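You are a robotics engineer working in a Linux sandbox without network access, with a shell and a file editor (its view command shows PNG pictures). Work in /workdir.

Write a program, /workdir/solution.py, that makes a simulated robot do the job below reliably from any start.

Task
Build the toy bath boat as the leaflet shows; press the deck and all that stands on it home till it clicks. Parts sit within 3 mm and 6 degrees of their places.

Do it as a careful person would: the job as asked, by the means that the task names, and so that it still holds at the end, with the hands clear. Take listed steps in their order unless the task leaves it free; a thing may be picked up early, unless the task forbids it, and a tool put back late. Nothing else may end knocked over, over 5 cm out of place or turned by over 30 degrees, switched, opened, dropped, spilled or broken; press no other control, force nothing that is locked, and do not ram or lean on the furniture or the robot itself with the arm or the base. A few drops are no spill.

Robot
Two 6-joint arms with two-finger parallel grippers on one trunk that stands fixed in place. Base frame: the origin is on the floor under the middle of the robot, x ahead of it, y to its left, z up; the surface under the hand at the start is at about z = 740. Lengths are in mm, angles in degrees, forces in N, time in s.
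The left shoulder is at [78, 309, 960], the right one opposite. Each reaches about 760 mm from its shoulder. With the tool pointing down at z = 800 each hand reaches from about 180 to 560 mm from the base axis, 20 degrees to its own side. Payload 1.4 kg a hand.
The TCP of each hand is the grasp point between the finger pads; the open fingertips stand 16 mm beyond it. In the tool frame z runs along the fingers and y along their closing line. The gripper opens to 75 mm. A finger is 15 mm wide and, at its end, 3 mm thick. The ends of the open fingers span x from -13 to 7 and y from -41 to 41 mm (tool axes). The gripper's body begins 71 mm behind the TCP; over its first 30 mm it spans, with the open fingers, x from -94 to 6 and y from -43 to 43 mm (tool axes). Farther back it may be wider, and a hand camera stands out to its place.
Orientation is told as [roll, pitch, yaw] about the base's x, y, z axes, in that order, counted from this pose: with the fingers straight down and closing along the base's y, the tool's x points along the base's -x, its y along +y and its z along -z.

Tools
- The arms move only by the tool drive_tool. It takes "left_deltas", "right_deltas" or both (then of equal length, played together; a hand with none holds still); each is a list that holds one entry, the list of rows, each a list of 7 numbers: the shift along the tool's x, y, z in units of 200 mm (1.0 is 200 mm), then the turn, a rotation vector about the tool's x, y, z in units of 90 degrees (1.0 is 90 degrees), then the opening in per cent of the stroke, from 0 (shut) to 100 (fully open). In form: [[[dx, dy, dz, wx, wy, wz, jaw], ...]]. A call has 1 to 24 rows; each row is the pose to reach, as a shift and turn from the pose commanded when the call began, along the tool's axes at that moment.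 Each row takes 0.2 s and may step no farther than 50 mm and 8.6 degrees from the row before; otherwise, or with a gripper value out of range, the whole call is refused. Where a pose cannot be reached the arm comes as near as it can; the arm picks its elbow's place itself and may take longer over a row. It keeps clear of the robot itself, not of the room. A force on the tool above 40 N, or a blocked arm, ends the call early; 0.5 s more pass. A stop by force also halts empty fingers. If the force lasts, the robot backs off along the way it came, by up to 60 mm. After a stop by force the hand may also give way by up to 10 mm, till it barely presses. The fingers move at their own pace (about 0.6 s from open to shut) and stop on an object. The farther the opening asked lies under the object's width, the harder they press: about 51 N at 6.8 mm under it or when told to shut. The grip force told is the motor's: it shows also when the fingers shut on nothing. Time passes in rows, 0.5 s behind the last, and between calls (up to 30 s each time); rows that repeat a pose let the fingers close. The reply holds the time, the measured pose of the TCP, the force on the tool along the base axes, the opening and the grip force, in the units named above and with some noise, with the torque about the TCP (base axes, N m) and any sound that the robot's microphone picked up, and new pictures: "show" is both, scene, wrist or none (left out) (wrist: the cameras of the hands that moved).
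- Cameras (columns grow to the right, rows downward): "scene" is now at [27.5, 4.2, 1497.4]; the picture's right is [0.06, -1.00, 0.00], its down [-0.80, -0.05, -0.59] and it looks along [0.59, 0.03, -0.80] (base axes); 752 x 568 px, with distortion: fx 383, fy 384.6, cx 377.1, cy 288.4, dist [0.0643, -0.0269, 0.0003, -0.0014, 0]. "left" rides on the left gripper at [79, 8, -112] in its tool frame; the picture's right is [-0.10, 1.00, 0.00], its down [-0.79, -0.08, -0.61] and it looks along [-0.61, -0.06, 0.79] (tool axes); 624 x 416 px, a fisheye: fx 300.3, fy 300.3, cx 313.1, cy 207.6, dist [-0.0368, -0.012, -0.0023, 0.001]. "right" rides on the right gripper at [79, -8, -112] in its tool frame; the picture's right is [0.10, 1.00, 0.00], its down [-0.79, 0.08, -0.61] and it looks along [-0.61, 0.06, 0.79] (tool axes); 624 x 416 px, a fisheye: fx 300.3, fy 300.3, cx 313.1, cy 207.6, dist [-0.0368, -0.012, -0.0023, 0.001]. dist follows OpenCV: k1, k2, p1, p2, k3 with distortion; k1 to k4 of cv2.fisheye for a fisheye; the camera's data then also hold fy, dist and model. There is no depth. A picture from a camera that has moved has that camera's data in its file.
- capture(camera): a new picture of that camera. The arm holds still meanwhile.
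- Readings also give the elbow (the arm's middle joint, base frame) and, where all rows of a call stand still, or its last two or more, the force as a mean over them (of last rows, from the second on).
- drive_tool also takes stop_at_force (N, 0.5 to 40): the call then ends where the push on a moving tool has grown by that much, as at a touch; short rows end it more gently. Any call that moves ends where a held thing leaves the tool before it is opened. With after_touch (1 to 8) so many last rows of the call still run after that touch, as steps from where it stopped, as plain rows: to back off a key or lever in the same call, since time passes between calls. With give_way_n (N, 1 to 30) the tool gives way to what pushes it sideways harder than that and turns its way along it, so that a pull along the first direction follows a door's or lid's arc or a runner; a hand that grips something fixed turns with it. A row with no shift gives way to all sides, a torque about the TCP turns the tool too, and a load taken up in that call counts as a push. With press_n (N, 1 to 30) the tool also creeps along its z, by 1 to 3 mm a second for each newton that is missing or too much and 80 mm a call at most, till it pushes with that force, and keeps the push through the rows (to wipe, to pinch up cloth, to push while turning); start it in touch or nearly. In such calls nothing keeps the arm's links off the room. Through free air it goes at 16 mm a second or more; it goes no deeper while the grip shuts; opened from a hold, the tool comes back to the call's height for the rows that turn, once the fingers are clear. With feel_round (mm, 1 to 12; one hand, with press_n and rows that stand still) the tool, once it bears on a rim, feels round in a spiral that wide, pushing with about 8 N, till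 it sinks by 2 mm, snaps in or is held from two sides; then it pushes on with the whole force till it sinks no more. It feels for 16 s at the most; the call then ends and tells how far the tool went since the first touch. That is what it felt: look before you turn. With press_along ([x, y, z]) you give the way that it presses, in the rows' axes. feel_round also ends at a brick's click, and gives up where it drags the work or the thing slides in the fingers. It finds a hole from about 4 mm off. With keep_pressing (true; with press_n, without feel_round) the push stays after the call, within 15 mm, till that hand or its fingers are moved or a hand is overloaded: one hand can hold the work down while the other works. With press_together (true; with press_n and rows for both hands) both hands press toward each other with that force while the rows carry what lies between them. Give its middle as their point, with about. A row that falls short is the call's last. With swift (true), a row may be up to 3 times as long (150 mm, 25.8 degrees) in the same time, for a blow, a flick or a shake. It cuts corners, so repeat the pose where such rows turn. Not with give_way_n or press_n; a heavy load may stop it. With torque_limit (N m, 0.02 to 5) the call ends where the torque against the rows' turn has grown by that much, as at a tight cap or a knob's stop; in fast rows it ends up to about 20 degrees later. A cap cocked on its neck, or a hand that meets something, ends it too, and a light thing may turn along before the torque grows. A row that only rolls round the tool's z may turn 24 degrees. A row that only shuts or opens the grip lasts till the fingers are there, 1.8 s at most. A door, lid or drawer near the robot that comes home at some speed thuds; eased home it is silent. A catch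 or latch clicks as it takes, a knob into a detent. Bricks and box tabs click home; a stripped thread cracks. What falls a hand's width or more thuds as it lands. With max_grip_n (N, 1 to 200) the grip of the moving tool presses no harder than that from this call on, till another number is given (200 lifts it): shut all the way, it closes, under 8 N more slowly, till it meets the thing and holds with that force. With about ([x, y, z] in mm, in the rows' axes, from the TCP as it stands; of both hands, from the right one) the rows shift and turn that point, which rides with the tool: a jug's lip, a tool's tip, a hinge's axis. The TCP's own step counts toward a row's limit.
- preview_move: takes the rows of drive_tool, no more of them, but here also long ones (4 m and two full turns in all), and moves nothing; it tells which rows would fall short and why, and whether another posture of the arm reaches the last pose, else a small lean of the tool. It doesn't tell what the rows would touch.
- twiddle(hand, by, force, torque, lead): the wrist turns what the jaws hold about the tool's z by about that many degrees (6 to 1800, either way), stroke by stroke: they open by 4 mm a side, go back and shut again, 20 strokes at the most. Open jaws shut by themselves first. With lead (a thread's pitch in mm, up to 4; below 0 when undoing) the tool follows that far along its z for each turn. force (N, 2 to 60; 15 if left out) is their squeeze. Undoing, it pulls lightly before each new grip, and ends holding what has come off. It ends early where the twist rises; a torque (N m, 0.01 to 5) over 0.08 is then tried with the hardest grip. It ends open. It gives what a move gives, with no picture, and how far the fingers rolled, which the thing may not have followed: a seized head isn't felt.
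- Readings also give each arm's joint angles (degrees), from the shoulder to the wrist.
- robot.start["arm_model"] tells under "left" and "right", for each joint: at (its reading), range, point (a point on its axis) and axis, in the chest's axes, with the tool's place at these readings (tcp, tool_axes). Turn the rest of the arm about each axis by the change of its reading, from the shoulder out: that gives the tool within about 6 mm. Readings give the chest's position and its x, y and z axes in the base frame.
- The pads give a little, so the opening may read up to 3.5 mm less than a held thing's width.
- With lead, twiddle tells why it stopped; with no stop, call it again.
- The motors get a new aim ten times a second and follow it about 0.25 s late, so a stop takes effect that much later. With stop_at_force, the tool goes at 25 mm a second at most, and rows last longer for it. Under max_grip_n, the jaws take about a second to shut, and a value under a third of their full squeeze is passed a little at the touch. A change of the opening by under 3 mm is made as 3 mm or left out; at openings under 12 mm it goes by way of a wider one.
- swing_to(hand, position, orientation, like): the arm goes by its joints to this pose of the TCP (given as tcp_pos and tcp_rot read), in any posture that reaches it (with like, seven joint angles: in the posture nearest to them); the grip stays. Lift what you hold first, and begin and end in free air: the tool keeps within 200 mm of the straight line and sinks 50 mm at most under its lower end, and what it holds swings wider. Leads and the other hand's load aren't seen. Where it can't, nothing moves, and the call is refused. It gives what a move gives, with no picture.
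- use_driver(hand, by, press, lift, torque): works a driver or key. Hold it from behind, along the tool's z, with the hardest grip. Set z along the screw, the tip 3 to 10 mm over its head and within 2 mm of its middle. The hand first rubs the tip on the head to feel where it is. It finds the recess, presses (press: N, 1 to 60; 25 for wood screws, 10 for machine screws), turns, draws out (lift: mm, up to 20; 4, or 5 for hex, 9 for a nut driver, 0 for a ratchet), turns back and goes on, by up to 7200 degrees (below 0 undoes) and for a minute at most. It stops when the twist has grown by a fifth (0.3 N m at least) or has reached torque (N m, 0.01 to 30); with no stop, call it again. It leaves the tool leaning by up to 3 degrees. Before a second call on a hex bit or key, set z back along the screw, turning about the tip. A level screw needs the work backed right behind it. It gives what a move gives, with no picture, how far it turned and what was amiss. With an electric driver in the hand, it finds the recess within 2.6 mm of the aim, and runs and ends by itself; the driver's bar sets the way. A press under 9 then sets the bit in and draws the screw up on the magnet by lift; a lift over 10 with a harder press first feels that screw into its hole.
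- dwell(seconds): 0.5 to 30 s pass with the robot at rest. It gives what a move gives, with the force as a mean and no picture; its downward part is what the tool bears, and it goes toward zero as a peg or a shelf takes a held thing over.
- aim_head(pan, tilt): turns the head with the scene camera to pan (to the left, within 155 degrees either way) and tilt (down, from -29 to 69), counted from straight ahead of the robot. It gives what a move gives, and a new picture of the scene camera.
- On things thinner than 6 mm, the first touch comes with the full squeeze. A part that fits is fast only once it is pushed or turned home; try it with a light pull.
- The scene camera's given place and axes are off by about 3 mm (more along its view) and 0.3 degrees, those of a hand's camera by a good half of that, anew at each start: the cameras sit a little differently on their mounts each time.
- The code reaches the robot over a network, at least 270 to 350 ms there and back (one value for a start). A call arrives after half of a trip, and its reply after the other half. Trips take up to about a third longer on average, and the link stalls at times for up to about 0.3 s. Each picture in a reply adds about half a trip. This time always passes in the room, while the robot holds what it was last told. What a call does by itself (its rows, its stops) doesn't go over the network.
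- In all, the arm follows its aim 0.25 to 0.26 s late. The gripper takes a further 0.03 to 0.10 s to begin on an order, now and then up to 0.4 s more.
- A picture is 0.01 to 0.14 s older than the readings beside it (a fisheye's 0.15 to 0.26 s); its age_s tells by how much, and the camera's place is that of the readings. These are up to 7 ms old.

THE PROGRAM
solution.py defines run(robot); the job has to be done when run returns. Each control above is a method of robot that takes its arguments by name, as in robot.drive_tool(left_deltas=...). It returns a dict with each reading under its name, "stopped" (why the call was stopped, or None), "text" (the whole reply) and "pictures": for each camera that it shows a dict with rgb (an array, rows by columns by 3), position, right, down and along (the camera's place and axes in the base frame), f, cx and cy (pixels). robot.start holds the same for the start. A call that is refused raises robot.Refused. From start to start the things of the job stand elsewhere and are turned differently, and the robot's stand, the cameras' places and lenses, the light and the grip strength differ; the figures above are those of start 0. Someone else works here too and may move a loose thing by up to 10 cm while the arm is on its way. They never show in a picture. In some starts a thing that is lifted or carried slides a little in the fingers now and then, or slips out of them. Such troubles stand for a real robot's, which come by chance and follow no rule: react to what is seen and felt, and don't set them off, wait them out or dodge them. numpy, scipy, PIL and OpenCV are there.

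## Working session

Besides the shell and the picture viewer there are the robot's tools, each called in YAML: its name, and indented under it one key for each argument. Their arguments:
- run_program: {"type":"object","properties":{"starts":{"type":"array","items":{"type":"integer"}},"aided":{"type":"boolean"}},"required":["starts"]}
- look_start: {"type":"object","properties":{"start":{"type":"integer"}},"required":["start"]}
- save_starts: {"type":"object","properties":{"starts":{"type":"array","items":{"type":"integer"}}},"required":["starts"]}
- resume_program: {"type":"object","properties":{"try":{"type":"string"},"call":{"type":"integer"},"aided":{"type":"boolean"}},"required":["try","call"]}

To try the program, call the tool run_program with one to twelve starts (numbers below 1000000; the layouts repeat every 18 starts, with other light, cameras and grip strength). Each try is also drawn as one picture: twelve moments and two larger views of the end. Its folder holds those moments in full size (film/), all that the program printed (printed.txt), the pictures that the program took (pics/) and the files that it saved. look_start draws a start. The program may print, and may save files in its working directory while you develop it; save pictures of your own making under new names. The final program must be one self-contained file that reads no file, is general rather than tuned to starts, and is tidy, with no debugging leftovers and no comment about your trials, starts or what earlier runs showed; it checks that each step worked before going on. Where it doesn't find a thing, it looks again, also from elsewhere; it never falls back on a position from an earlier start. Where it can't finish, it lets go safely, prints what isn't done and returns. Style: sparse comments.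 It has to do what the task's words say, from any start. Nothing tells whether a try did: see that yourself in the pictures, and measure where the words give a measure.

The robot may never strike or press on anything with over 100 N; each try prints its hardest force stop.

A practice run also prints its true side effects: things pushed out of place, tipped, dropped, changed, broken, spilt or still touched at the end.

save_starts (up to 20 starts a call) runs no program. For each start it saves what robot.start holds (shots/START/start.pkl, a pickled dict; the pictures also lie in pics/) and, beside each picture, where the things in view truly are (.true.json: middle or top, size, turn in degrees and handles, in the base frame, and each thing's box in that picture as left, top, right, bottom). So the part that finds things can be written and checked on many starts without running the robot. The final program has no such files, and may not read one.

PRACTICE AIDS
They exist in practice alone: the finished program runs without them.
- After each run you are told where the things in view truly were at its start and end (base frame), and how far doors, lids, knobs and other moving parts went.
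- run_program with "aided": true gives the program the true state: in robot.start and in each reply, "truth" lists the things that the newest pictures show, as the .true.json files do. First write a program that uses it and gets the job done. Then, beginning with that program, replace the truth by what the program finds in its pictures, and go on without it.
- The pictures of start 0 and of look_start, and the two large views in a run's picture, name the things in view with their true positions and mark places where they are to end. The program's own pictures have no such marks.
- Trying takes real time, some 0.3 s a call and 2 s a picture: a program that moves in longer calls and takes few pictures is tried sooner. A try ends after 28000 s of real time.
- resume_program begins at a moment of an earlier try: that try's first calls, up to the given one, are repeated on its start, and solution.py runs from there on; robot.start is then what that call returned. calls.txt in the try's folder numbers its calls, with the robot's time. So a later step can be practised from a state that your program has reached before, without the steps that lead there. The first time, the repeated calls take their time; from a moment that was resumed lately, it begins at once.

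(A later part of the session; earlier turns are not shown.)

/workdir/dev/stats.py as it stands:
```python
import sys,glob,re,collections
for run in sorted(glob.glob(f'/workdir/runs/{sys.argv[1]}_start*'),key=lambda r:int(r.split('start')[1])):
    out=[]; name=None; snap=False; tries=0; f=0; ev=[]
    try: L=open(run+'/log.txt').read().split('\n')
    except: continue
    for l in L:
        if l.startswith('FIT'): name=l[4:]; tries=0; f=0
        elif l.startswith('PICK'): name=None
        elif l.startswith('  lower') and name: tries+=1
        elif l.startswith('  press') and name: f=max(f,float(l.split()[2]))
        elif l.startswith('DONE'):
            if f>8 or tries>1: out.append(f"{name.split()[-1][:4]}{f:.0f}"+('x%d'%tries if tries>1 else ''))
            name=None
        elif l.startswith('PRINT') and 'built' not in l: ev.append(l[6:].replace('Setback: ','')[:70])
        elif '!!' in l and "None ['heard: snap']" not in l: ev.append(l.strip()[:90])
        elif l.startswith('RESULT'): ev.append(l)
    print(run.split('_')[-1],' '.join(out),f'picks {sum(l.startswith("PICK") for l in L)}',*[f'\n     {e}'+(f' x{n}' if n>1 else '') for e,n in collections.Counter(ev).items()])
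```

View /tmp/a.png

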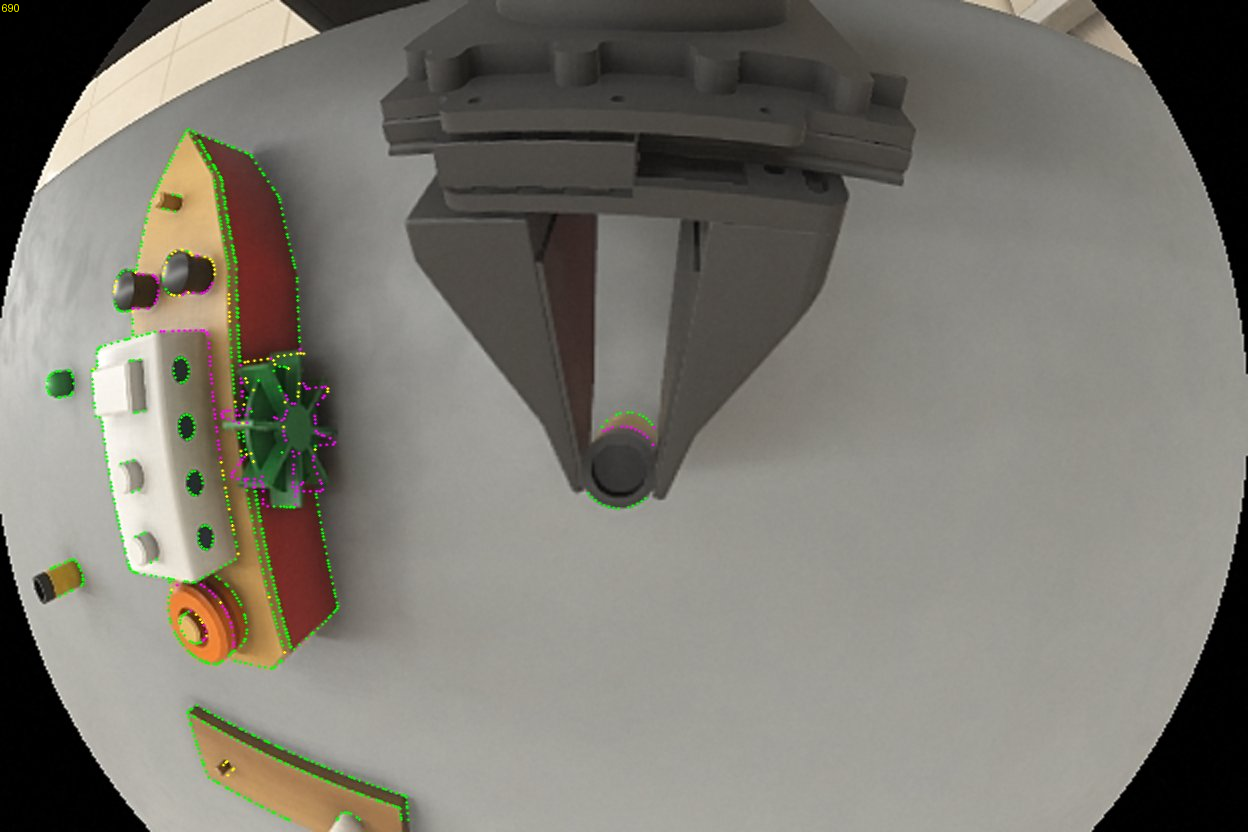

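```bash
cd /workdir && for n in 012 013 014 015 016 017; do python dev/stats.py $n; done 2>&1 | cut -c1-150; grep -h -i -E "slid|slip|left the|someone" runs/*/printed.txt runs/*/log.txt | sort | uniq -c | head
```

```text
start2  picks 17 
     the ballast does not go home x6 
     Not fitted: ballast, axle, deck, port bollard, starboard bollard, lowe
start8  picks 8 
     the ballast does not go home x5 
     the ballast is not where it was 
     Not fitted: ballast, axle, deck, port bollard, starboard bollard, lowe
start10  picks 7 
     the ballast does not go home x4 
     !! call 246 stopped in row 1 (left hand): the force on the tool passed its limit at 40 N ( 
     the left arm stopped: stopped in row 1 (left hand): the force on the t x2 
     !! call 247 None ['stops so far: 1, the hardest at 40 N'] 
     !! call 248 None ['stops so far: 1, the hardest at 40 N'] 
     !! call 250 None ['stops so far: 1, the hardest at 40 N'] 
     !! call 251 None ['stops so far: 1, the hardest at 40 N'] 
     !! call 252 None ['stops so far: 1, the hardest at 40 N'] 
     !! call 253 None ['stops so far: 1, the hardest at 40 N'] 
     !! call 254 None ['stops so far: 1, the hardest at 40 N'] 
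     !! call 255 None ['stops so far: 1, the hardest at 40 N'] 
     !! call 256 None ['stops so far: 1, the hardest at 40 N'] 
     !! call 257 None ['stops so far: 1, the hardest at 40 N'] 
     !! call 258 None ['stops so far: 1, the hardest at 40 N'] 
     !! call 259 None ['stops so far: 1, the hardest at 40 N'] 
     !! call 260 None ['stops so far: 1, the hardest at 40 N'] 
     !! call 261 None ['stops so far: 1, the hardest at 40 N'] 
     !! call 262 None ['stops so far: 1, the hardest at 40 N'] 
     !! call 264 None ['stops so far: 1, the hardest at 40 N'] 
     !! call 267 None ['stops so far: 1, the hardest at 40 N'] 
     !! call 269 None ['stops so far: 1, the hardest at 40 N'] 
     !! call 270 None ['stops so far: 1, the hardest at 40 N'] 
     !! call 271 None ['stops so far: 1, the hardest at 40 N'] 
     !! call 273 None ['stops so far: 1, the hardest at 40 N'] 
     !! call 274 None ['stops so far: 1, the hardest at 40 N'] 
     !! call 275 None ['stops so far: 1, the hardest at 40 N'] 
     !! call 277 None ['stops so far: 1, the hardest at 40 N'] 
     !! call 278 None ['stops so far: 1, the hardest at 40 N'] 
     !! call 280 None ['stops so far: 1, the hardest at 40 N'] 
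     !! call 281 None ['stops so far: 1, the hardest at 40 N'] 
     !! call 282 None ['stops so far: 1, the hardest at 40 N'] 
     !! call 283 None ['stops so far: 1, the hardest at 40 N'] 
     !! call 285 None ['stops so far: 1, the hardest at 40 N'] 
     !! call 286 None ['stops so far: 1, the hardest at 40 N'] 
     !! call 287 None ['stops so far: 1, the hardest at 40 N'] 
     !! call 289 None ['stops so far: 1, the hardest at 40 N'] 
     !! call 290 None ['stops so far: 1, the hardest at 40 N'] 
     !! call 291 None ['stops so far: 1, the hardest at 40 N'] 
     !! call 292 None ['stops so far: 1, the hardest at 40 N'] 
     !! call 293 None ['stops so far: 1, the hardest at 40 N'] 
     !! call 295 None ['stops so far: 1, the hardest at 40 N'] 
     !! call 296 None ['stops so far: 1, the hardest at 40 N'] 
     !! call 297 None ['stops so far: 1, the hardest at 40 N'] 
     !! call 298 None ['stops so far: 1, the hardest at 40 N'] 
     !! call 299 None ['stops so far: 1, the hardest at 40 N'] 
     !! call 300 None ['stops so far: 1, the hardest at 40 N'] 
     !! call 301 None ['stops so far: 1, the hardest at 40 N'] 
     !! call 302 None ['stops so far: 1, the hardest at 40 N'] 
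     !! call 303 None ['stops so far: 1, the hardest at 40 N'] 
     !! call 304 None ['stops so far: 1, the hardest at 40 N'] 
     !! call 305 None ['stops so far: 1, the hardest at 40 N'] 
     !! call 306 None ['stops so far: 1, the hardest at 40 N'] 
     !! call 307 None ['stops so far: 1, the hardest at 40 N'] 
     !! call 308 None ['stops so far: 1, the hardest at 40 N'] 
     !! call 309 None ['stops so far: 1, the hardest at 40 N'] 
     !! call 310 None ['stops so far: 1, the hardest at 40 N'] 
     !! call 311 None ['stops so far: 1, the hardest at 40 N'] 
     !! call 313 None ['stops so far: 1, the hardest at 40 N'] 
     !! call 314 None ['stops so far: 1, the hardest at 40 N'] 
     !! call 315 None ['stops so far: 1, the hardest at 40 N'] 
     !! call 316 None ['stops so far: 1, the hardest at 40 N'] 
     !! call 317 None ['stops so far: 1, the hardest at 40 N'] 
     !! call 319 None ['stops so far: 1, the hardest at 40 N'] 
     !! call 320 None ['stops so far: 1, the hardest at 40 N'] 
     !! call 321 None ['stops so far: 1, the hardest at 40 N'] 
     !! call 322 None ['stops so far: 1, the hardest at 40 N'] 
     !! call 323 None ['stops so far: 1, the hardest at 40 N'] 
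     !! call 324 None ['stops so far: 1, the hardest at 40 N'] 
     !! call 325 None ['stops so far: 1, the hardest at 40 N'] 
     !! call 326 None ['stops so far: 1, the hardest at 40 N'] 
     !! call 327 None ['stops so far: 1, the hardest at 40 N'] 
     !! call 328 None ['stops so far: 1, the hardest at 40 N'] 
     !! call 329 None ['stops so far: 1, the hardest at 40 N'] 
     !! call 330 None ['stops so far: 1, the hardest at 40 N'] 
     !! call 331 None ['stops so far: 1, the hardest at 40 N'] 
     !! call 332 None ['stops so far: 1, the hardest at 40 N'] 
     !! call 333 None ['stops so far: 1, the hardest at 40 N'] 
     !! call 334 None ['stops so far: 1, the hardest at 40 N'] 
     !! call 335 None ['stops so far: 1, the hardest at 40 N'] 
     !! call 337 None ['stops so far: 1, the hardest at 40 N'] 
     !! call 338 None ['stops so far: 1, the hardest at 40 N'] 
     !! call 339 None ['stops so far: 1, the hardest at 40 N'] 
     !! call 340 None ['stops so far: 1, the hardest at 40 N'] 
     !! call 341 None ['stops so far: 1, the hardest at 40 N'] 
     !! call 343 None ['stops so far: 1, the hardest at 40 N'] 
     !! call 344 None ['stops so far: 1, the hardest at 40 N'] 
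     !! call 345 None ['stops so far: 1, the hardest at 40 N'] 
     !! call 346 None ['stops so far: 1, the hardest at 40 N'] 
     !! call 347 None ['stops so far: 1, the hardest at 40 N'] 
     !! call 348 None ['stops so far: 1, the hardest at 40 N'] 
     !! call 349 None ['stops so far: 1, the hardest at 40 N'] 
     !! call 350 None ['stops so far: 1, the hardest at 40 N'] 
     !! call 351 None ['stops so far: 1, the hardest at 40 N'] 
     !! call 352 None ['stops so far: 1, the hardest at 40 N'] 
     !! call 353 None ['stops so far: 1, the hardest at 40 N'] 
     !! call 354 None ['stops so far: 1, the hardest at 40 N'] 
     !! call 355 None ['stops so far: 1, the hardest at 40 N'] 
     !! call 356 None ['stops so far: 1, the hardest at 40 N'] 
     !! call 357 None ['stops so far: 1, the hardest at 40 N'] 
     !! call 358 None ['stops so far: 1, the hardest at 40 N'] 
     !! call 359 None ['stops so far: 1, the hardest at 40 N'] 
     !! call 361 None ['stops so far: 1, the hardest at 40 N'] 
     !! call 362 None ['stops so far: 1, the hardest at 40 N'] 
     !! call 363 None ['stops so far: 1, the hardest at 40 N'] 
     !! call 364 None ['stops so far: 1, the hardest at 40 N'] 
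     !! call 365 None ['stops so far: 1, the hardest at 40 N'] 
     !! call 367 None ['stops so far: 1, the hardest at 40 N'] 
     !! call 368 None ['stops so far: 1, the hardest at 40 N'] 
     !! call 369 None ['stops so far: 1, the hardest at 40 N'] 
     !! call 370 None ['stops so far: 1, the hardest at 40 N'] 
     !! call 371 None ['stops so far: 1, the hardest at 40 N'] 
     !! call 372 None ['stops so far: 1, the hardest at 40 N'] 
     !! call 373 None ['stops so far: 1, the hardest at 40 N'] 
     !! call 374 None ['stops so far: 1, the hardest at 40 N'] 
     !! call 375 None ['stops so far: 1, the hardest at 40 N'] 
     !! call 376 None ['stops so far: 1, the hardest at 40 N'] 
     !! call 377 None ['stops so far: 1, the hardest at 40 N'] 
     !! call 378 None ['stops so far: 1, the hardest at 40 N'] 
     !! call 379 None ['stops so far: 1, the hardest at 40 N'] 
     !! call 380 None ['stops so far: 1, the hardest at 40 N'] 
     !! call 381 None ['stops so far: 1, the hardest at 40 N'] 
     !! call 382 None ['stops so far: 1, the hardest at 40 N'] 
     !! call 383 None ['stops so far: 1, the hardest at 40 N'] 
     !! call 385 None ['stops so far: 1, the hardest at 40 N'] 
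     !! call 386 None ['stops so far: 1, the hardest at 40 N'] 
     !! call 387 None ['stops so far: 1, the hardest at 40 N'] 
     !! call 388 None ['stops so far: 1, the hardest at 40 N'] 
     !! call 389 None ['stops so far: 1, the hardest at 40 N'] 
     !! call 391 None ['stops so far: 1, the hardest at 40 N'] 
     !! call 392 None ['stops so far: 1, the hardest at 40 N'] 
     !! call 393 None ['stops so far: 1, the hardest at 40 N'] 
     !! call 394 None ['stops so far: 1, the hardest at 40 N'] 
     !! call 395 None ['stops so far: 1, the hardest at 40 N'] 
     !! call 396 None ['stops so far: 1, the hardest at 40 N'] 
     !! call 397 None ['stops so far: 1, the hardest at 40 N'] 
     !! call 398 None ['stops so far: 1, the hardest at 40 N'] 
     !! call 399 None ['stops so far: 1, the hardest at 40 N'] 
     !! call 400 None ['stops so far: 1, the hardest at 40 N'] 
     !! call 401 None ['stops so far: 1, the hardest at 40 N'] 
     !! call 402 None ['stops so far: 1, the hardest at 40 N'] 
     !! call 403 None ['stops so far: 1, the hardest at 40 N'] 
     !! call 404 None ['stops so far: 1, the hardest at 40 N'] 
     !! call 405 None ['stops so far: 1, the hardest at 40 N'] 
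     !! call 406 None ['stops so far: 1, the hardest at 40 N'] 
     !! call 407 None ['stops so far: 1, the hardest at 40 N'] 
     !! call 409 None ['stops so far: 1, the hardest at 40 N'] 
     !! call 410 None ['stops so far: 1, the hardest at 40 N'] 
     !! call 411 None ['stops so far: 1, the hardest at 40 N'] 
     !! call 412 None ['stops so far: 1, the hardest at 40 N'] 
     !! call 413 None ['stops so far: 1, the hardest at 40 N'] 
     !! call 415 None ['stops so far: 1, the hardest at 40 N'] 
     !! call 416 None ['stops so far: 1, the hardest at 40 N'] 
     !! call 417 None ['stops so far: 1, the hardest at 40 N'] 
     !! call 418 None ['stops so far: 1, the hardest at 40 N'] 
     !! call 419 None ['stops so far: 1, the hardest at 40 N'] 
     !! call 420 None ['stops so far: 1, the hardest at 40 N'] 
     !! call 421 None ['stops so far: 1, the hardest at 40 N'] 
     !! call 422 None ['stops so far: 1, the hardest at 40 N'] 
     !! call 423 None ['stops so far: 1, the hardest at 40 N'] 
     !! call 424 None ['stops so far: 1, the hardest at 40 N'] 
     !! call 425 None ['stops so far: 1, the hardest at 40 N'] 
     !! call 426 None ['stops so far: 1, the hardest at 40 N'] 
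     !! call 427 None ['stops so far: 1, the hardest at 40 N'] 
     !! call 428 None ['stops so far: 1, the hardest at 40 N'] 
     !! call 429 None ['stops so far: 1, the hardest at 40 N'] 
     !! call 430 None ['stops so far: 1, the hardest at 40 N'] 
     !! call 431 None ['stops so far: 1, the hardest at 40 N'] 
     !! call 432 None ['stops so far: 1, the hardest at 40 N'] 
     !! call 434 None ['stops so far: 1, the hardest at 40 N'] 
     !! call 435 None ['stops so far: 1, the hardest at 40 N'] 
     !! call 436 None ['stops so far: 1, the hardest at 40 N'] 
     !! call 437 None ['stops so far: 1, the hardest at 40 N'] 
     !! call 438 None ['stops so far: 1, the hardest at 40 N'] 
     !! call 439 None ['stops so far: 1, the hardest at 40 N'] 
     !! call 440 None ['stops so far: 1, the hardest at 40 N'] 
     !! call 441 None ['stops so far: 1, the hardest at 40 N'] 
     !! call 442 None ['stops so far: 1, the hardest at 40 N'] 
     !! call 443 None ['stops so far: 1, the hardest at 40 N'] 
     !! call 444 None ['stops so far: 1, the hardest at 40 N'] 
     !! call 446 None ['stops so far: 1, the hardest at 40 N'] 
     !! call 448 None ['stops so far: 1, the hardest at 40 N'] 
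     !! call 450 None ['stops so far: 1, the hardest at 40 N'] 
     !! call 451 None ['stops so far: 1, the hardest at 40 N'] 
     !! call 452 None ['stops so far: 1, the hardest at 40 N'] 
     !! call 454 None ['stops so far: 1, the hardest at 40 N'] 
     !! call 455 None ['stops so far: 1, the hardest at 40 N'] 
     !! call 456 None ['stops so far: 1, the hardest at 40 N'] 
     !! call 458 None ['stops so far: 1, the hardest at 40 N'] 
     !! call 459 None ['stops so far: 1, the hardest at 40 N'] 
     !! call 461 None ['stops so far: 1, the hardest at 40 N'] 
     !! call 462 None ['stops so far: 1, the hardest at 40 N'] 
     !! call 463 None ['stops so far: 1, the hardest at 40 N'] 
     !! call 464 None ['stops so far: 1, the hardest at 40 N'] 
     !! call 465 None ['stops so far: 1, the hardest at 40 N'] 
     !! call 466 None ['stops so far: 1, the hardest at 40 N'] 
     !! call 468 None ['stops so far: 1, the hardest at 40 N'] 
     !! call 469 None ['stops so far: 1, the hardest at 40 N'] 
     !! call 470 None ['stops so far: 1, the hardest at 40 N'] 
     !! call 472 None ['stops so far: 1, the hardest at 40 N'] 
     !! call 473 None ['stops so far: 1, the hardest at 40 N'] 
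     !! call 474 None ['stops so far: 1, the hardest at 40 N'] 
     !! call 475 None ['stops so far: 1, the hardest at 40 N'] 
     !! call 476 None ['stops so far: 1, the hardest at 40 N'] 
     !! call 478 None ['stops so far: 1, the hardest at 40 N'] 
     !! call 479 None ['stops so far: 1, the hardest at 40 N'] 
     !! call 480 None ['stops so far: 1, the hardest at 40 N'] 
     !! call 481 None ['stops so far: 1, the hardest at 40 N'] 
     !! call 482 None ['stops so far: 1, the hardest at 40 N'] 
     !! call 483 None ['stops so far: 1, the hardest at 40 N'] 
     !! call 484 None ['stops so far: 1, the hardest at 40 N'] 
     !! call 485 None ['stops so far: 1, the hardest at 40 N'] 
     !! call 486 None ['stops so far: 1, the hardest at 40 N'] 
     !! call 487 None ['stops so far: 1, the hardest at 40 N'] 
     !! call 488 None ['stops so far: 1, the hardest at 40 N'] 
     !! call 489 None ['stops so far: 1, the hardest at 40 N'] 
     !! call 490 None ['stops so far: 1, the hardest at 40 N'] 
     !! call 491 None ['stops so far: 1, the hardest at 40 N'] 
     !! call 492 None ['stops so far: 1, the hardest at 40 N'] 
     !! call 493 None ['stops so far: 1, the hardest at 40 N'] 
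     !! call 494 None ['stops so far: 1, the hardest at 40 N'] 
     !! call 496 None ['stops so far: 1, the hardest at 40 N'] 
     !! call 497 None ['stops so far: 1, the hardest at 40 N'] 
     !! call 498 None ['stops so far: 1, the hardest at 40 N'] 
     !! call 499 None ['stops so far: 1, the hardest at 40 N'] 
     !! call 500 None ['stops so far: 1, the hardest at 40 N'] 
     !! call 502 None ['stops so far: 1, the hardest at 40 N'] 
     !! call 503 None ['stops so far: 1, the hardest at 40 N'] 
     !! call 504 None ['stops so far: 1, the hardest at 40 N'] 
     !! call 505 None ['stops so far: 1, the hardest at 40 N'] 
     !! call 506 None ['stops so far: 1, the hardest at 40 N'] 
< truncated lines 239-388 >
...st at 40 N'] 
     !! call 680 None ['stops so far: 2, the hardest at 40 N'] 
     !! call 682 None ['stops so far: 2, the hardest at 40 N'] 
     !! call 683 None ['stops so far: 2, the hardest at 40 N'] 
     !! call 684 None ['stops so far: 2, the hardest at 40 N'] 
     !! call 685 None ['stops so far: 2, the hardest at 40 N'] 
     !! call 687 None ['stops so far: 2, the hardest at 40 N'] 
     !! call 688 None ['stops so far: 2, the hardest at 40 N'] 
     !! call 689 None ['stops so far: 2, the hardest at 40 N'] 
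     !! call 691 None ['stops so far: 2, the hardest at 40 N'] 
     !! call 692 None ['stops so far: 2, the hardest at 40 N'] 
     !! call 693 None ['stops so far: 2, the hardest at 40 N'] 
     !! call 694 None ['stops so far: 2, the hardest at 40 N'] 
     !! call 695 None ['stops so far: 2, the hardest at 40 N'] 
     !! call 697 None ['stops so far: 2, the hardest at 40 N'] 
     !! call 698 None ['stops so far: 2, the hardest at 40 N'] 
     !! call 699 None ['stops so far: 2, the hardest at 40 N'] 
     !! call 700 None ['stops so far: 2, the hardest at 40 N'] 
     !! call 701 None ['stops so far: 2, the hardest at 40 N'] 
     !! call 702 None ['stops so far: 2, the hardest at 40 N'] 
     !! call 703 None ['stops so far: 2, the hardest at 40 N'] 
     !! call 704 None ['stops so far: 2, the hardest at 40 N'] 
     !! call 705 None ['stops so far: 2, the hardest at 40 N'] 
     !! call 706 None ['stops so far: 2, the hardest at 40 N'] 
     !! call 707 None ['stops so far: 2, the hardest at 40 N'] 
     !! call 708 None ['stops so far: 2, the hardest at 40 N'] 
     !! call 709 None ['stops so far: 2, the hardest at 40 N'] 
     !! call 710 None ['stops so far: 2, the hardest at 40 N'] 
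     !! call 711 None ['stops so far: 2, the hardest at 40 N'] 
     !! call 712 None ['stops so far: 2, the hardest at 40 N'] 
     !! call 713 None ['stops so far: 2, the hardest at 40 N'] 
     !! call 715 None ['stops so far: 2, the hardest at 40 N'] 
     !! call 716 None ['stops so far: 2, the hardest at 40 N'] 
     !! call 717 None ['stops so far: 2, the hardest at 40 N'] 
     !! call 718 None ['stops so far: 2, the hardest at 40 N'] 
     !! call 719 None ['stops so far: 2, the hardest at 40 N'] 
     !! call 721 None ['stops so far: 2, the hardest at 40 N'] 
     !! call 722 None ['stops so far: 2, the hardest at 40 N'] 
     !! call 723 None ['stops so far: 2, the hardest at 40 N'] 
     !! call 724 None ['stops so far: 2, the hardest at 40 N'] 
     !! call 725 None ['stops so far: 2, the hardest at 40 N'] 
     !! call 726 None ['stops so far: 2, the hardest at 40 N'] 
     !! call 727 None ['stops so far: 2, the hardest at 40 N'] 
     !! call 728 None ['stops so far: 2, the hardest at 40 N'] 
     !! call 729 None ['stops so far: 2, the hardest at 40 N'] 
     !! call 730 None ['stops so far: 2, the hardest at 40 N'] 
     !! call 731 None ['stops so far: 2, the hardest at 40 N'] 
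     !! call 732 None ['stops so far: 2, the hardest at 40 N'] 
     !! call 733 None ['stops so far: 2, the hardest at 40 N'] 
     !! call 734 None ['stops so far: 2, the hardest at 40 N'] 
     !! call 735 None ['stops so far: 2, the hardest at 40 N'] 
     !! call 736 None ['stops so far: 2, the hardest at 40 N'] 
     !! call 737 None ['stops so far: 2, the hardest at 40 N'] 
     !! call 739 None ['stops so far: 2, the hardest at 40 N'] 
     !! call 740 None ['stops so far: 2, the hardest at 40 N'] 
     !! call 741 None ['stops so far: 2, the hardest at 40 N'] 
     !! call 742 None ['stops so far: 2, the hardest at 40 N'] 
     !! call 743 None ['stops so far: 2, the hardest at 40 N'] 
     !! call 745 None ['stops so far: 2, the hardest at 40 N'] 
     !! call 746 None ['stops so far: 2, the hardest at 40 N'] 
     !! call 747 None ['stops so far: 2, the hardest at 40 N'] 
     !! call 748 None ['stops so far: 2, the hardest at 40 N'] 
     !! call 749 None ['stops so far: 2, the hardest at 40 N'] 
     !! call 750 None ['stops so far: 2, the hardest at 40 N'] 
     !! call 751 None ['stops so far: 2, the hardest at 40 N'] 
     !! call 752 None ['stops so far: 2, the hardest at 40 N'] 
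     !! call 753 None ['stops so far: 2, the hardest at 40 N'] 
     !! call 754 None ['stops so far: 2, the hardest at 40 N'] 
     !! call 755 None ['stops so far: 2, the hardest at 40 N'] 
     !! call 756 None ['stops so far: 2, the hardest at 40 N'] 
     !! call 757 None ['stops so far: 2, the hardest at 40 N'] 
     !! call 758 None ['stops so far: 2, the hardest at 40 N'] 
     !! call 759 None ['stops so far: 2, the hardest at 40 N'] 
     !! call 760 None ['stops so far: 2, the hardest at 40 N'] 
     !! call 761 None ['stops so far: 2, the hardest at 40 N'] 
     !! call 763 None ['stops so far: 2, the hardest at 40 N'] 
     !! call 764 None ['stops so far: 2, the hardest at 40 N'] 
     !! call 765 None ['stops so far: 2, the hardest at 40 N'] 
     !! call 766 None ['stops so far: 2, the hardest at 40 N'] 
     !! call 767 None ['stops so far: 2, the hardest at 40 N'] 
     !! call 769 None ['stops so far: 2, the hardest at 40 N'] 
     !! call 770 None ['stops so far: 2, the hardest at 40 N'] 
     !! call 771 None ['stops so far: 2, the hardest at 40 N'] 
     !! call 772 None ['stops so far: 2, the hardest at 40 N'] 
     !! call 773 None ['stops so far: 2, the hardest at 40 N'] 
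     !! call 774 None ['stops so far: 2, the hardest at 40 N'] 
     !! call 775 None ['stops so far: 2, the hardest at 40 N'] 
     !! call 776 None ['stops so far: 2, the hardest at 40 N'] 
     !! call 777 None ['stops so far: 2, the hardest at 40 N'] 
     !! call 778 None ['stops so far: 2, the hardest at 40 N'] 
     !! call 779 None ['stops so far: 2, the hardest at 40 N'] 
     !! call 780 None ['stops so far: 2, the hardest at 40 N'] 
     !! call 781 None ['stops so far: 2, the hardest at 40 N'] 
     !! call 782 None ['stops so far: 2, the hardest at 40 N'] 
     !! call 783 None ['stops so far: 2, the hardest at 40 N'] 
     !! call 784 None ['stops so far: 2, the hardest at 40 N'] 
     !! call 785 None ['stops so far: 2, the hardest at 40 N'] 
     !! call 786 None ['stops so far: 2, the hardest at 40 N'] 
     !! call 788 None ['stops so far: 2, the hardest at 40 N'] 
     !! call 789 None ['stops so far: 2, the hardest at 40 N'] 
     !! call 790 None ['stops so far: 2, the hardest at 40 N'] 
     !! call 791 None ['stops so far: 2, the hardest at 40 N'] 
     !! call 792 None ['stops so far: 2, the hardest at 40 N'] 
     !! call 794 None ['stops so far: 2, the hardest at 40 N'] 
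     !! call 795 None ['stops so far: 2, the hardest at 40 N'] 
     !! call 796 None ['stops so far: 2, the hardest at 40 N'] 
     !! call 797 None ['stops so far: 2, the hardest at 40 N'] 
     !! call 798 None ['stops so far: 2, the hardest at 40 N'] 
     !! call 799 None ['stops so far: 2, the hardest at 40 N'] 
     !! call 800 None ['stops so far: 2, the hardest at 40 N'] 
     !! call 801 None ['stops so far: 2, the hardest at 40 N'] 
     !! call 802 None ['stops so far: 2, the hardest at 40 N'] 
     !! call 803 None ['stops so far: 2, the hardest at 40 N'] 
     !! call 804 None ['stops so far: 2, the hardest at 40 N'] 
     !! call 805 None ['stops so far: 2, the hardest at 40 N'] 
     !! call 806 None ['stops so far: 2, the hardest at 40 N'] 
     !! call 807 None ['stops so far: 2, the hardest at 40 N'] 
     !! call 808 None ['stops so far: 2, the hardest at 40 N'] 
     !! call 809 None ['stops so far: 2, the hardest at 40 N'] 
     !! call 810 None ['stops so far: 2, the hardest at 40 N'] 
     !! call 812 None ['stops so far: 2, the hardest at 40 N'] 
     !! call 813 None ['stops so far: 2, the hardest at 40 N'] 
     !! call 814 None ['stops so far: 2, the hardest at 40 N'] 
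     !! call 815 None ['stops so far: 2, the hardest at 40 N'] 
     !! call 816 None ['stops so far: 2, the hardest at 40 N'] 
     !! call 818 None ['stops so far: 2, the hardest at 40 N'] 
     !! call 819 None ['stops so far: 2, the hardest at 40 N'] 
     !! call 820 None ['stops so far: 2, the hardest at 40 N'] 
     !! call 821 None ['stops so far: 2, the hardest at 40 N'] 
     !! call 822 None ['stops so far: 2, the hardest at 40 N'] 
     !! call 823 None ['stops so far: 2, the hardest at 40 N'] 
     !! call 824 None ['stops so far: 2, the hardest at 40 N'] 
     !! call 825 None ['stops so far: 2, the hardest at 40 N'] 
     !! call 826 None ['stops so far: 2, the hardest at 40 N'] 
     !! call 827 None ['stops so far: 2, the hardest at 40 N'] 
     !! call 828 None ['stops so far: 2, the hardest at 40 N'] 
     !! call 829 None ['stops so far: 2, the hardest at 40 N'] 
     !! call 830 None ['stops so far: 2, the hardest at 40 N'] 
     !! call 831 None ['stops so far: 2, the hardest at 40 N'] 
     !! call 832 None ['stops so far: 2, the hardest at 40 N'] 
     !! call 833 None ['stops so far: 2, the hardest at 40 N'] 
     !! call 834 None ['stops so far: 2, the hardest at 40 N'] 
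     !! call 835 None ['stops so far: 2, the hardest at 40 N'] 
     !! call 837 None ['stops so far: 2, the hardest at 40 N'] 
     !! call 838 None ['stops so far: 2, the hardest at 40 N'] 
     !! call 839 None ['stops so far: 2, the hardest at 40 N'] 
     !! call 840 None ['stops so far: 2, the hardest at 40 N'] 
     !! call 841 None ['stops so far: 2, the hardest at 40 N'] 
     !! call 842 None ['stops so far: 2, the hardest at 40 N'] 
     !! call 843 None ['stops so far: 2, the hardest at 40 N'] 
     !! call 844 None ['stops so far: 2, the hardest at 40 N'] 
     !! call 845 None ['stops so far: 2, the hardest at 40 N'] 
     !! call 847 None ['stops so far: 2, the hardest at 40 N'] 
     Not fitted: ballast, axle, deck, port bollard, starboard bollard, lowe
start11  picks 12 
     the ballast is not where it was x2 
     the hull is not where it was x3 
     !! call 157 stopped in row 4 (left hand): the held thing left the tool; the commanded pose 
     the left arm stopped: stopped in row 4 (left hand): the held thing lef 
     the ballast does not go home x4 
     Not fitted: ballast, axle, deck, port bollard, starboard bollard, lowe
start6  picks 0
start8  picks 0
start10  picks 0
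start11  picks 0
start13  picks 0
start17  picks 0
start11  picks 0 
     6 [2.8 1.5 6.8] [ -0.1   2.2 -18.5] 
     12 [-2.3 -0.9 12.4] [ -2.3   3.  -36.9] 
     18 [-1.7 -0.8 19.3] [ -4.    4.6 -55.4] 
     24 [-3.5  1.2 24.4] [ -8.    6.2 -73.7] 
     30 [-4.4  0.3 30.5] [-10.5   7.1 -90.8] 
     !! call 58 stopped in row 4 (right hand): the arm was blocked (hand on something outside); 
     the right arm stopped: stopped in row 4 (right hand): the arm was bloc 
     35 [8.  0.  4.3] [ 0.3 -0.3 -0. ] 
     !! call 61 stopped in row 20 (right hand): the force on the tool passed its limit at 41 N  
     the right arm stopped: stopped in row 20 (right hand): the force on th 
     39 [4.6 0.2 0.8] [-0.4 -0.3  0.2] 
     !! call 64 stopped in row 22 (right hand): the force on the tool passed its limit at 44 N  
     the right arm stopped: stopped in row 22 (right hand): the force on th 
     42 [5.6 0.  3.6] [-0.5 -0.1  0.4] 
     !! call 67 None ['stops so far: 3, the hardest at 44 N'] 
     1 [0.4 1.1 2.4] [ 0.6  0.7 -2.9] 
     !! call 70 None ['stops so far: 3, the hardest at 44 N'] 
     !! call 73 None ['stops so far: 3, the hardest at 44 N'] 
     !! call 74 None ['stops so far: 3, the hardest at 44 N'] 
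     [ 0.4 -0.1  1.6 -0.   0.  -0. ] 
     !! call 76 None ['stops so far: 3, the hardest at 44 N'] 
     !! call 79 None ['stops so far: 3, the hardest at 44 N'] 
     !! call 82 None ['stops so far: 3, the hardest at 44 N'] 
     !! call 83 None ['stops so far: 3, the hardest at 44 N'] 
     !! call 84 None ['stops so far: 3, the hardest at 44 N'] 
     !! call 85 None ['stops so far: 3, the hardest at 44 N'] 
     !! call 86 None ['stops so far: 3, the hardest at 44 N'] 
     !! call 87 None ['stops so far: 3, the hardest at 44 N'] 
     !! call 90 None ['stops so far: 3, the hardest at 44 N'] 
     6 [ 0.3 -0.3  5.4] [ -0.3   1.1 -13.3] 
     !! call 93 None ['stops so far: 3, the hardest at 44 N'] 
     12 [-0.8  0.3 12.8] [ -0.3   4.1 -26.5] 
     !! call 96 None ['stops so far: 3, the hardest at 44 N'] 
     18 [-1.8  0.4 16.9] [ -1.4   6.  -39.6] 
     !! call 99 None ['stops so far: 3, the hardest at 44 N'] 
     24 [-0.9  0.3 25. ] [ -2.2   8.8 -52.5] 
     !! call 102 None ['stops so far: 3, the hardest at 44 N'] 
     30 [-3.  -0.3 30.6] [ -4.1  10.8 -65. ] 
     !! call 105 None ['stops so far: 3, the hardest at 44 N'] 
     35 [ 1.8 -0.3 35.3] [ -2.5  12.7 -71.8] 
     !! call 108 stopped in row 3 (right hand): the force on the tool passed its limit at 42 N  
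     the right arm stopped: stopped in row 3 (right hand): the force on the 
     39 [ 1.6  0.3 -0.2] [-7.5 -0.7  3. ] 
     !! call 111 stopped in row 16 (right hand): the force on the tool passed its limit at 44 N 
     the right arm stopped: stopped in row 16 (right hand): the force on th 
     42 [ 2.2 -0.6  0.9] [-7.1 -0.6  2.6] 
     !! call 114 None ['stops so far: 5, the hardest at 44 N'] 
     1 [-0.3 -1.2  3.9] [-0.1  0.1 -1.5] 
     !! call 117 None ['stops so far: 5, the hardest at 44 N'] 
     !! call 120 None ['stops so far: 5, the hardest at 44 N'] 
     [ 0.3  0.1  1.  -0.   0.   0. ]
start0 deck24x2 boll18 picks 13 
     the hull is not where it was x6 
     Not fitted: starboard bollard, lower ring, upper ring, cabin, aft stac
start2 axle8x2 deck24 boll18 boll18 cabi18 stac24 stac24 whee30 roof24 beac18 mast24 penn12 picks 29 
     the beacon is not where it seemed 
     the hull is not where it was x2 
     !! call 697 None ['the right wrist leant on something, up to 4 N']
start3 deck18 boll18 cabi30 stac18 picks 61 
     the fore stack does not come to stand within reach x6 
     Not fitted: fore stack, wheelhouse, roof, beacon, mast, pennant
start8 deck18 boll12 picks 14 
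     the hull is not where it was x5 
     the bollard is not where it was 
     Not fitted: starboard bollard, lower ring, upper ring, cabin, aft stac
start10 deck18 boll12 cabi24 stac18 stac30 whee30 roof18 beac12 mast30 penn12 picks 33 
     the cabin does not come to stand within reach
start11 deck24 boll18 boll18 cabi18 stac24 stac12 roof18 beac18 mast24 penn12 picks 26
start3  picks 2
start15  picks 3
start21  picks 2
      1    !! call 157 stopped in row 4 (left hand): the held thing left the tool; the commanded pose is now the measured one ['stopped in row 4 (left hand): the held thing left the tool; the commanded pose is now the measured one']
      1 PRINT Setback: the left arm stopped: stopped in row 4 (left hand): the held thing left the tool; the commanded pose is now the measured one
      1 Setback: the left arm stopped: stopped in row 4 (left hand): the held thing left the tool; the commanded pose is now the measured one
```

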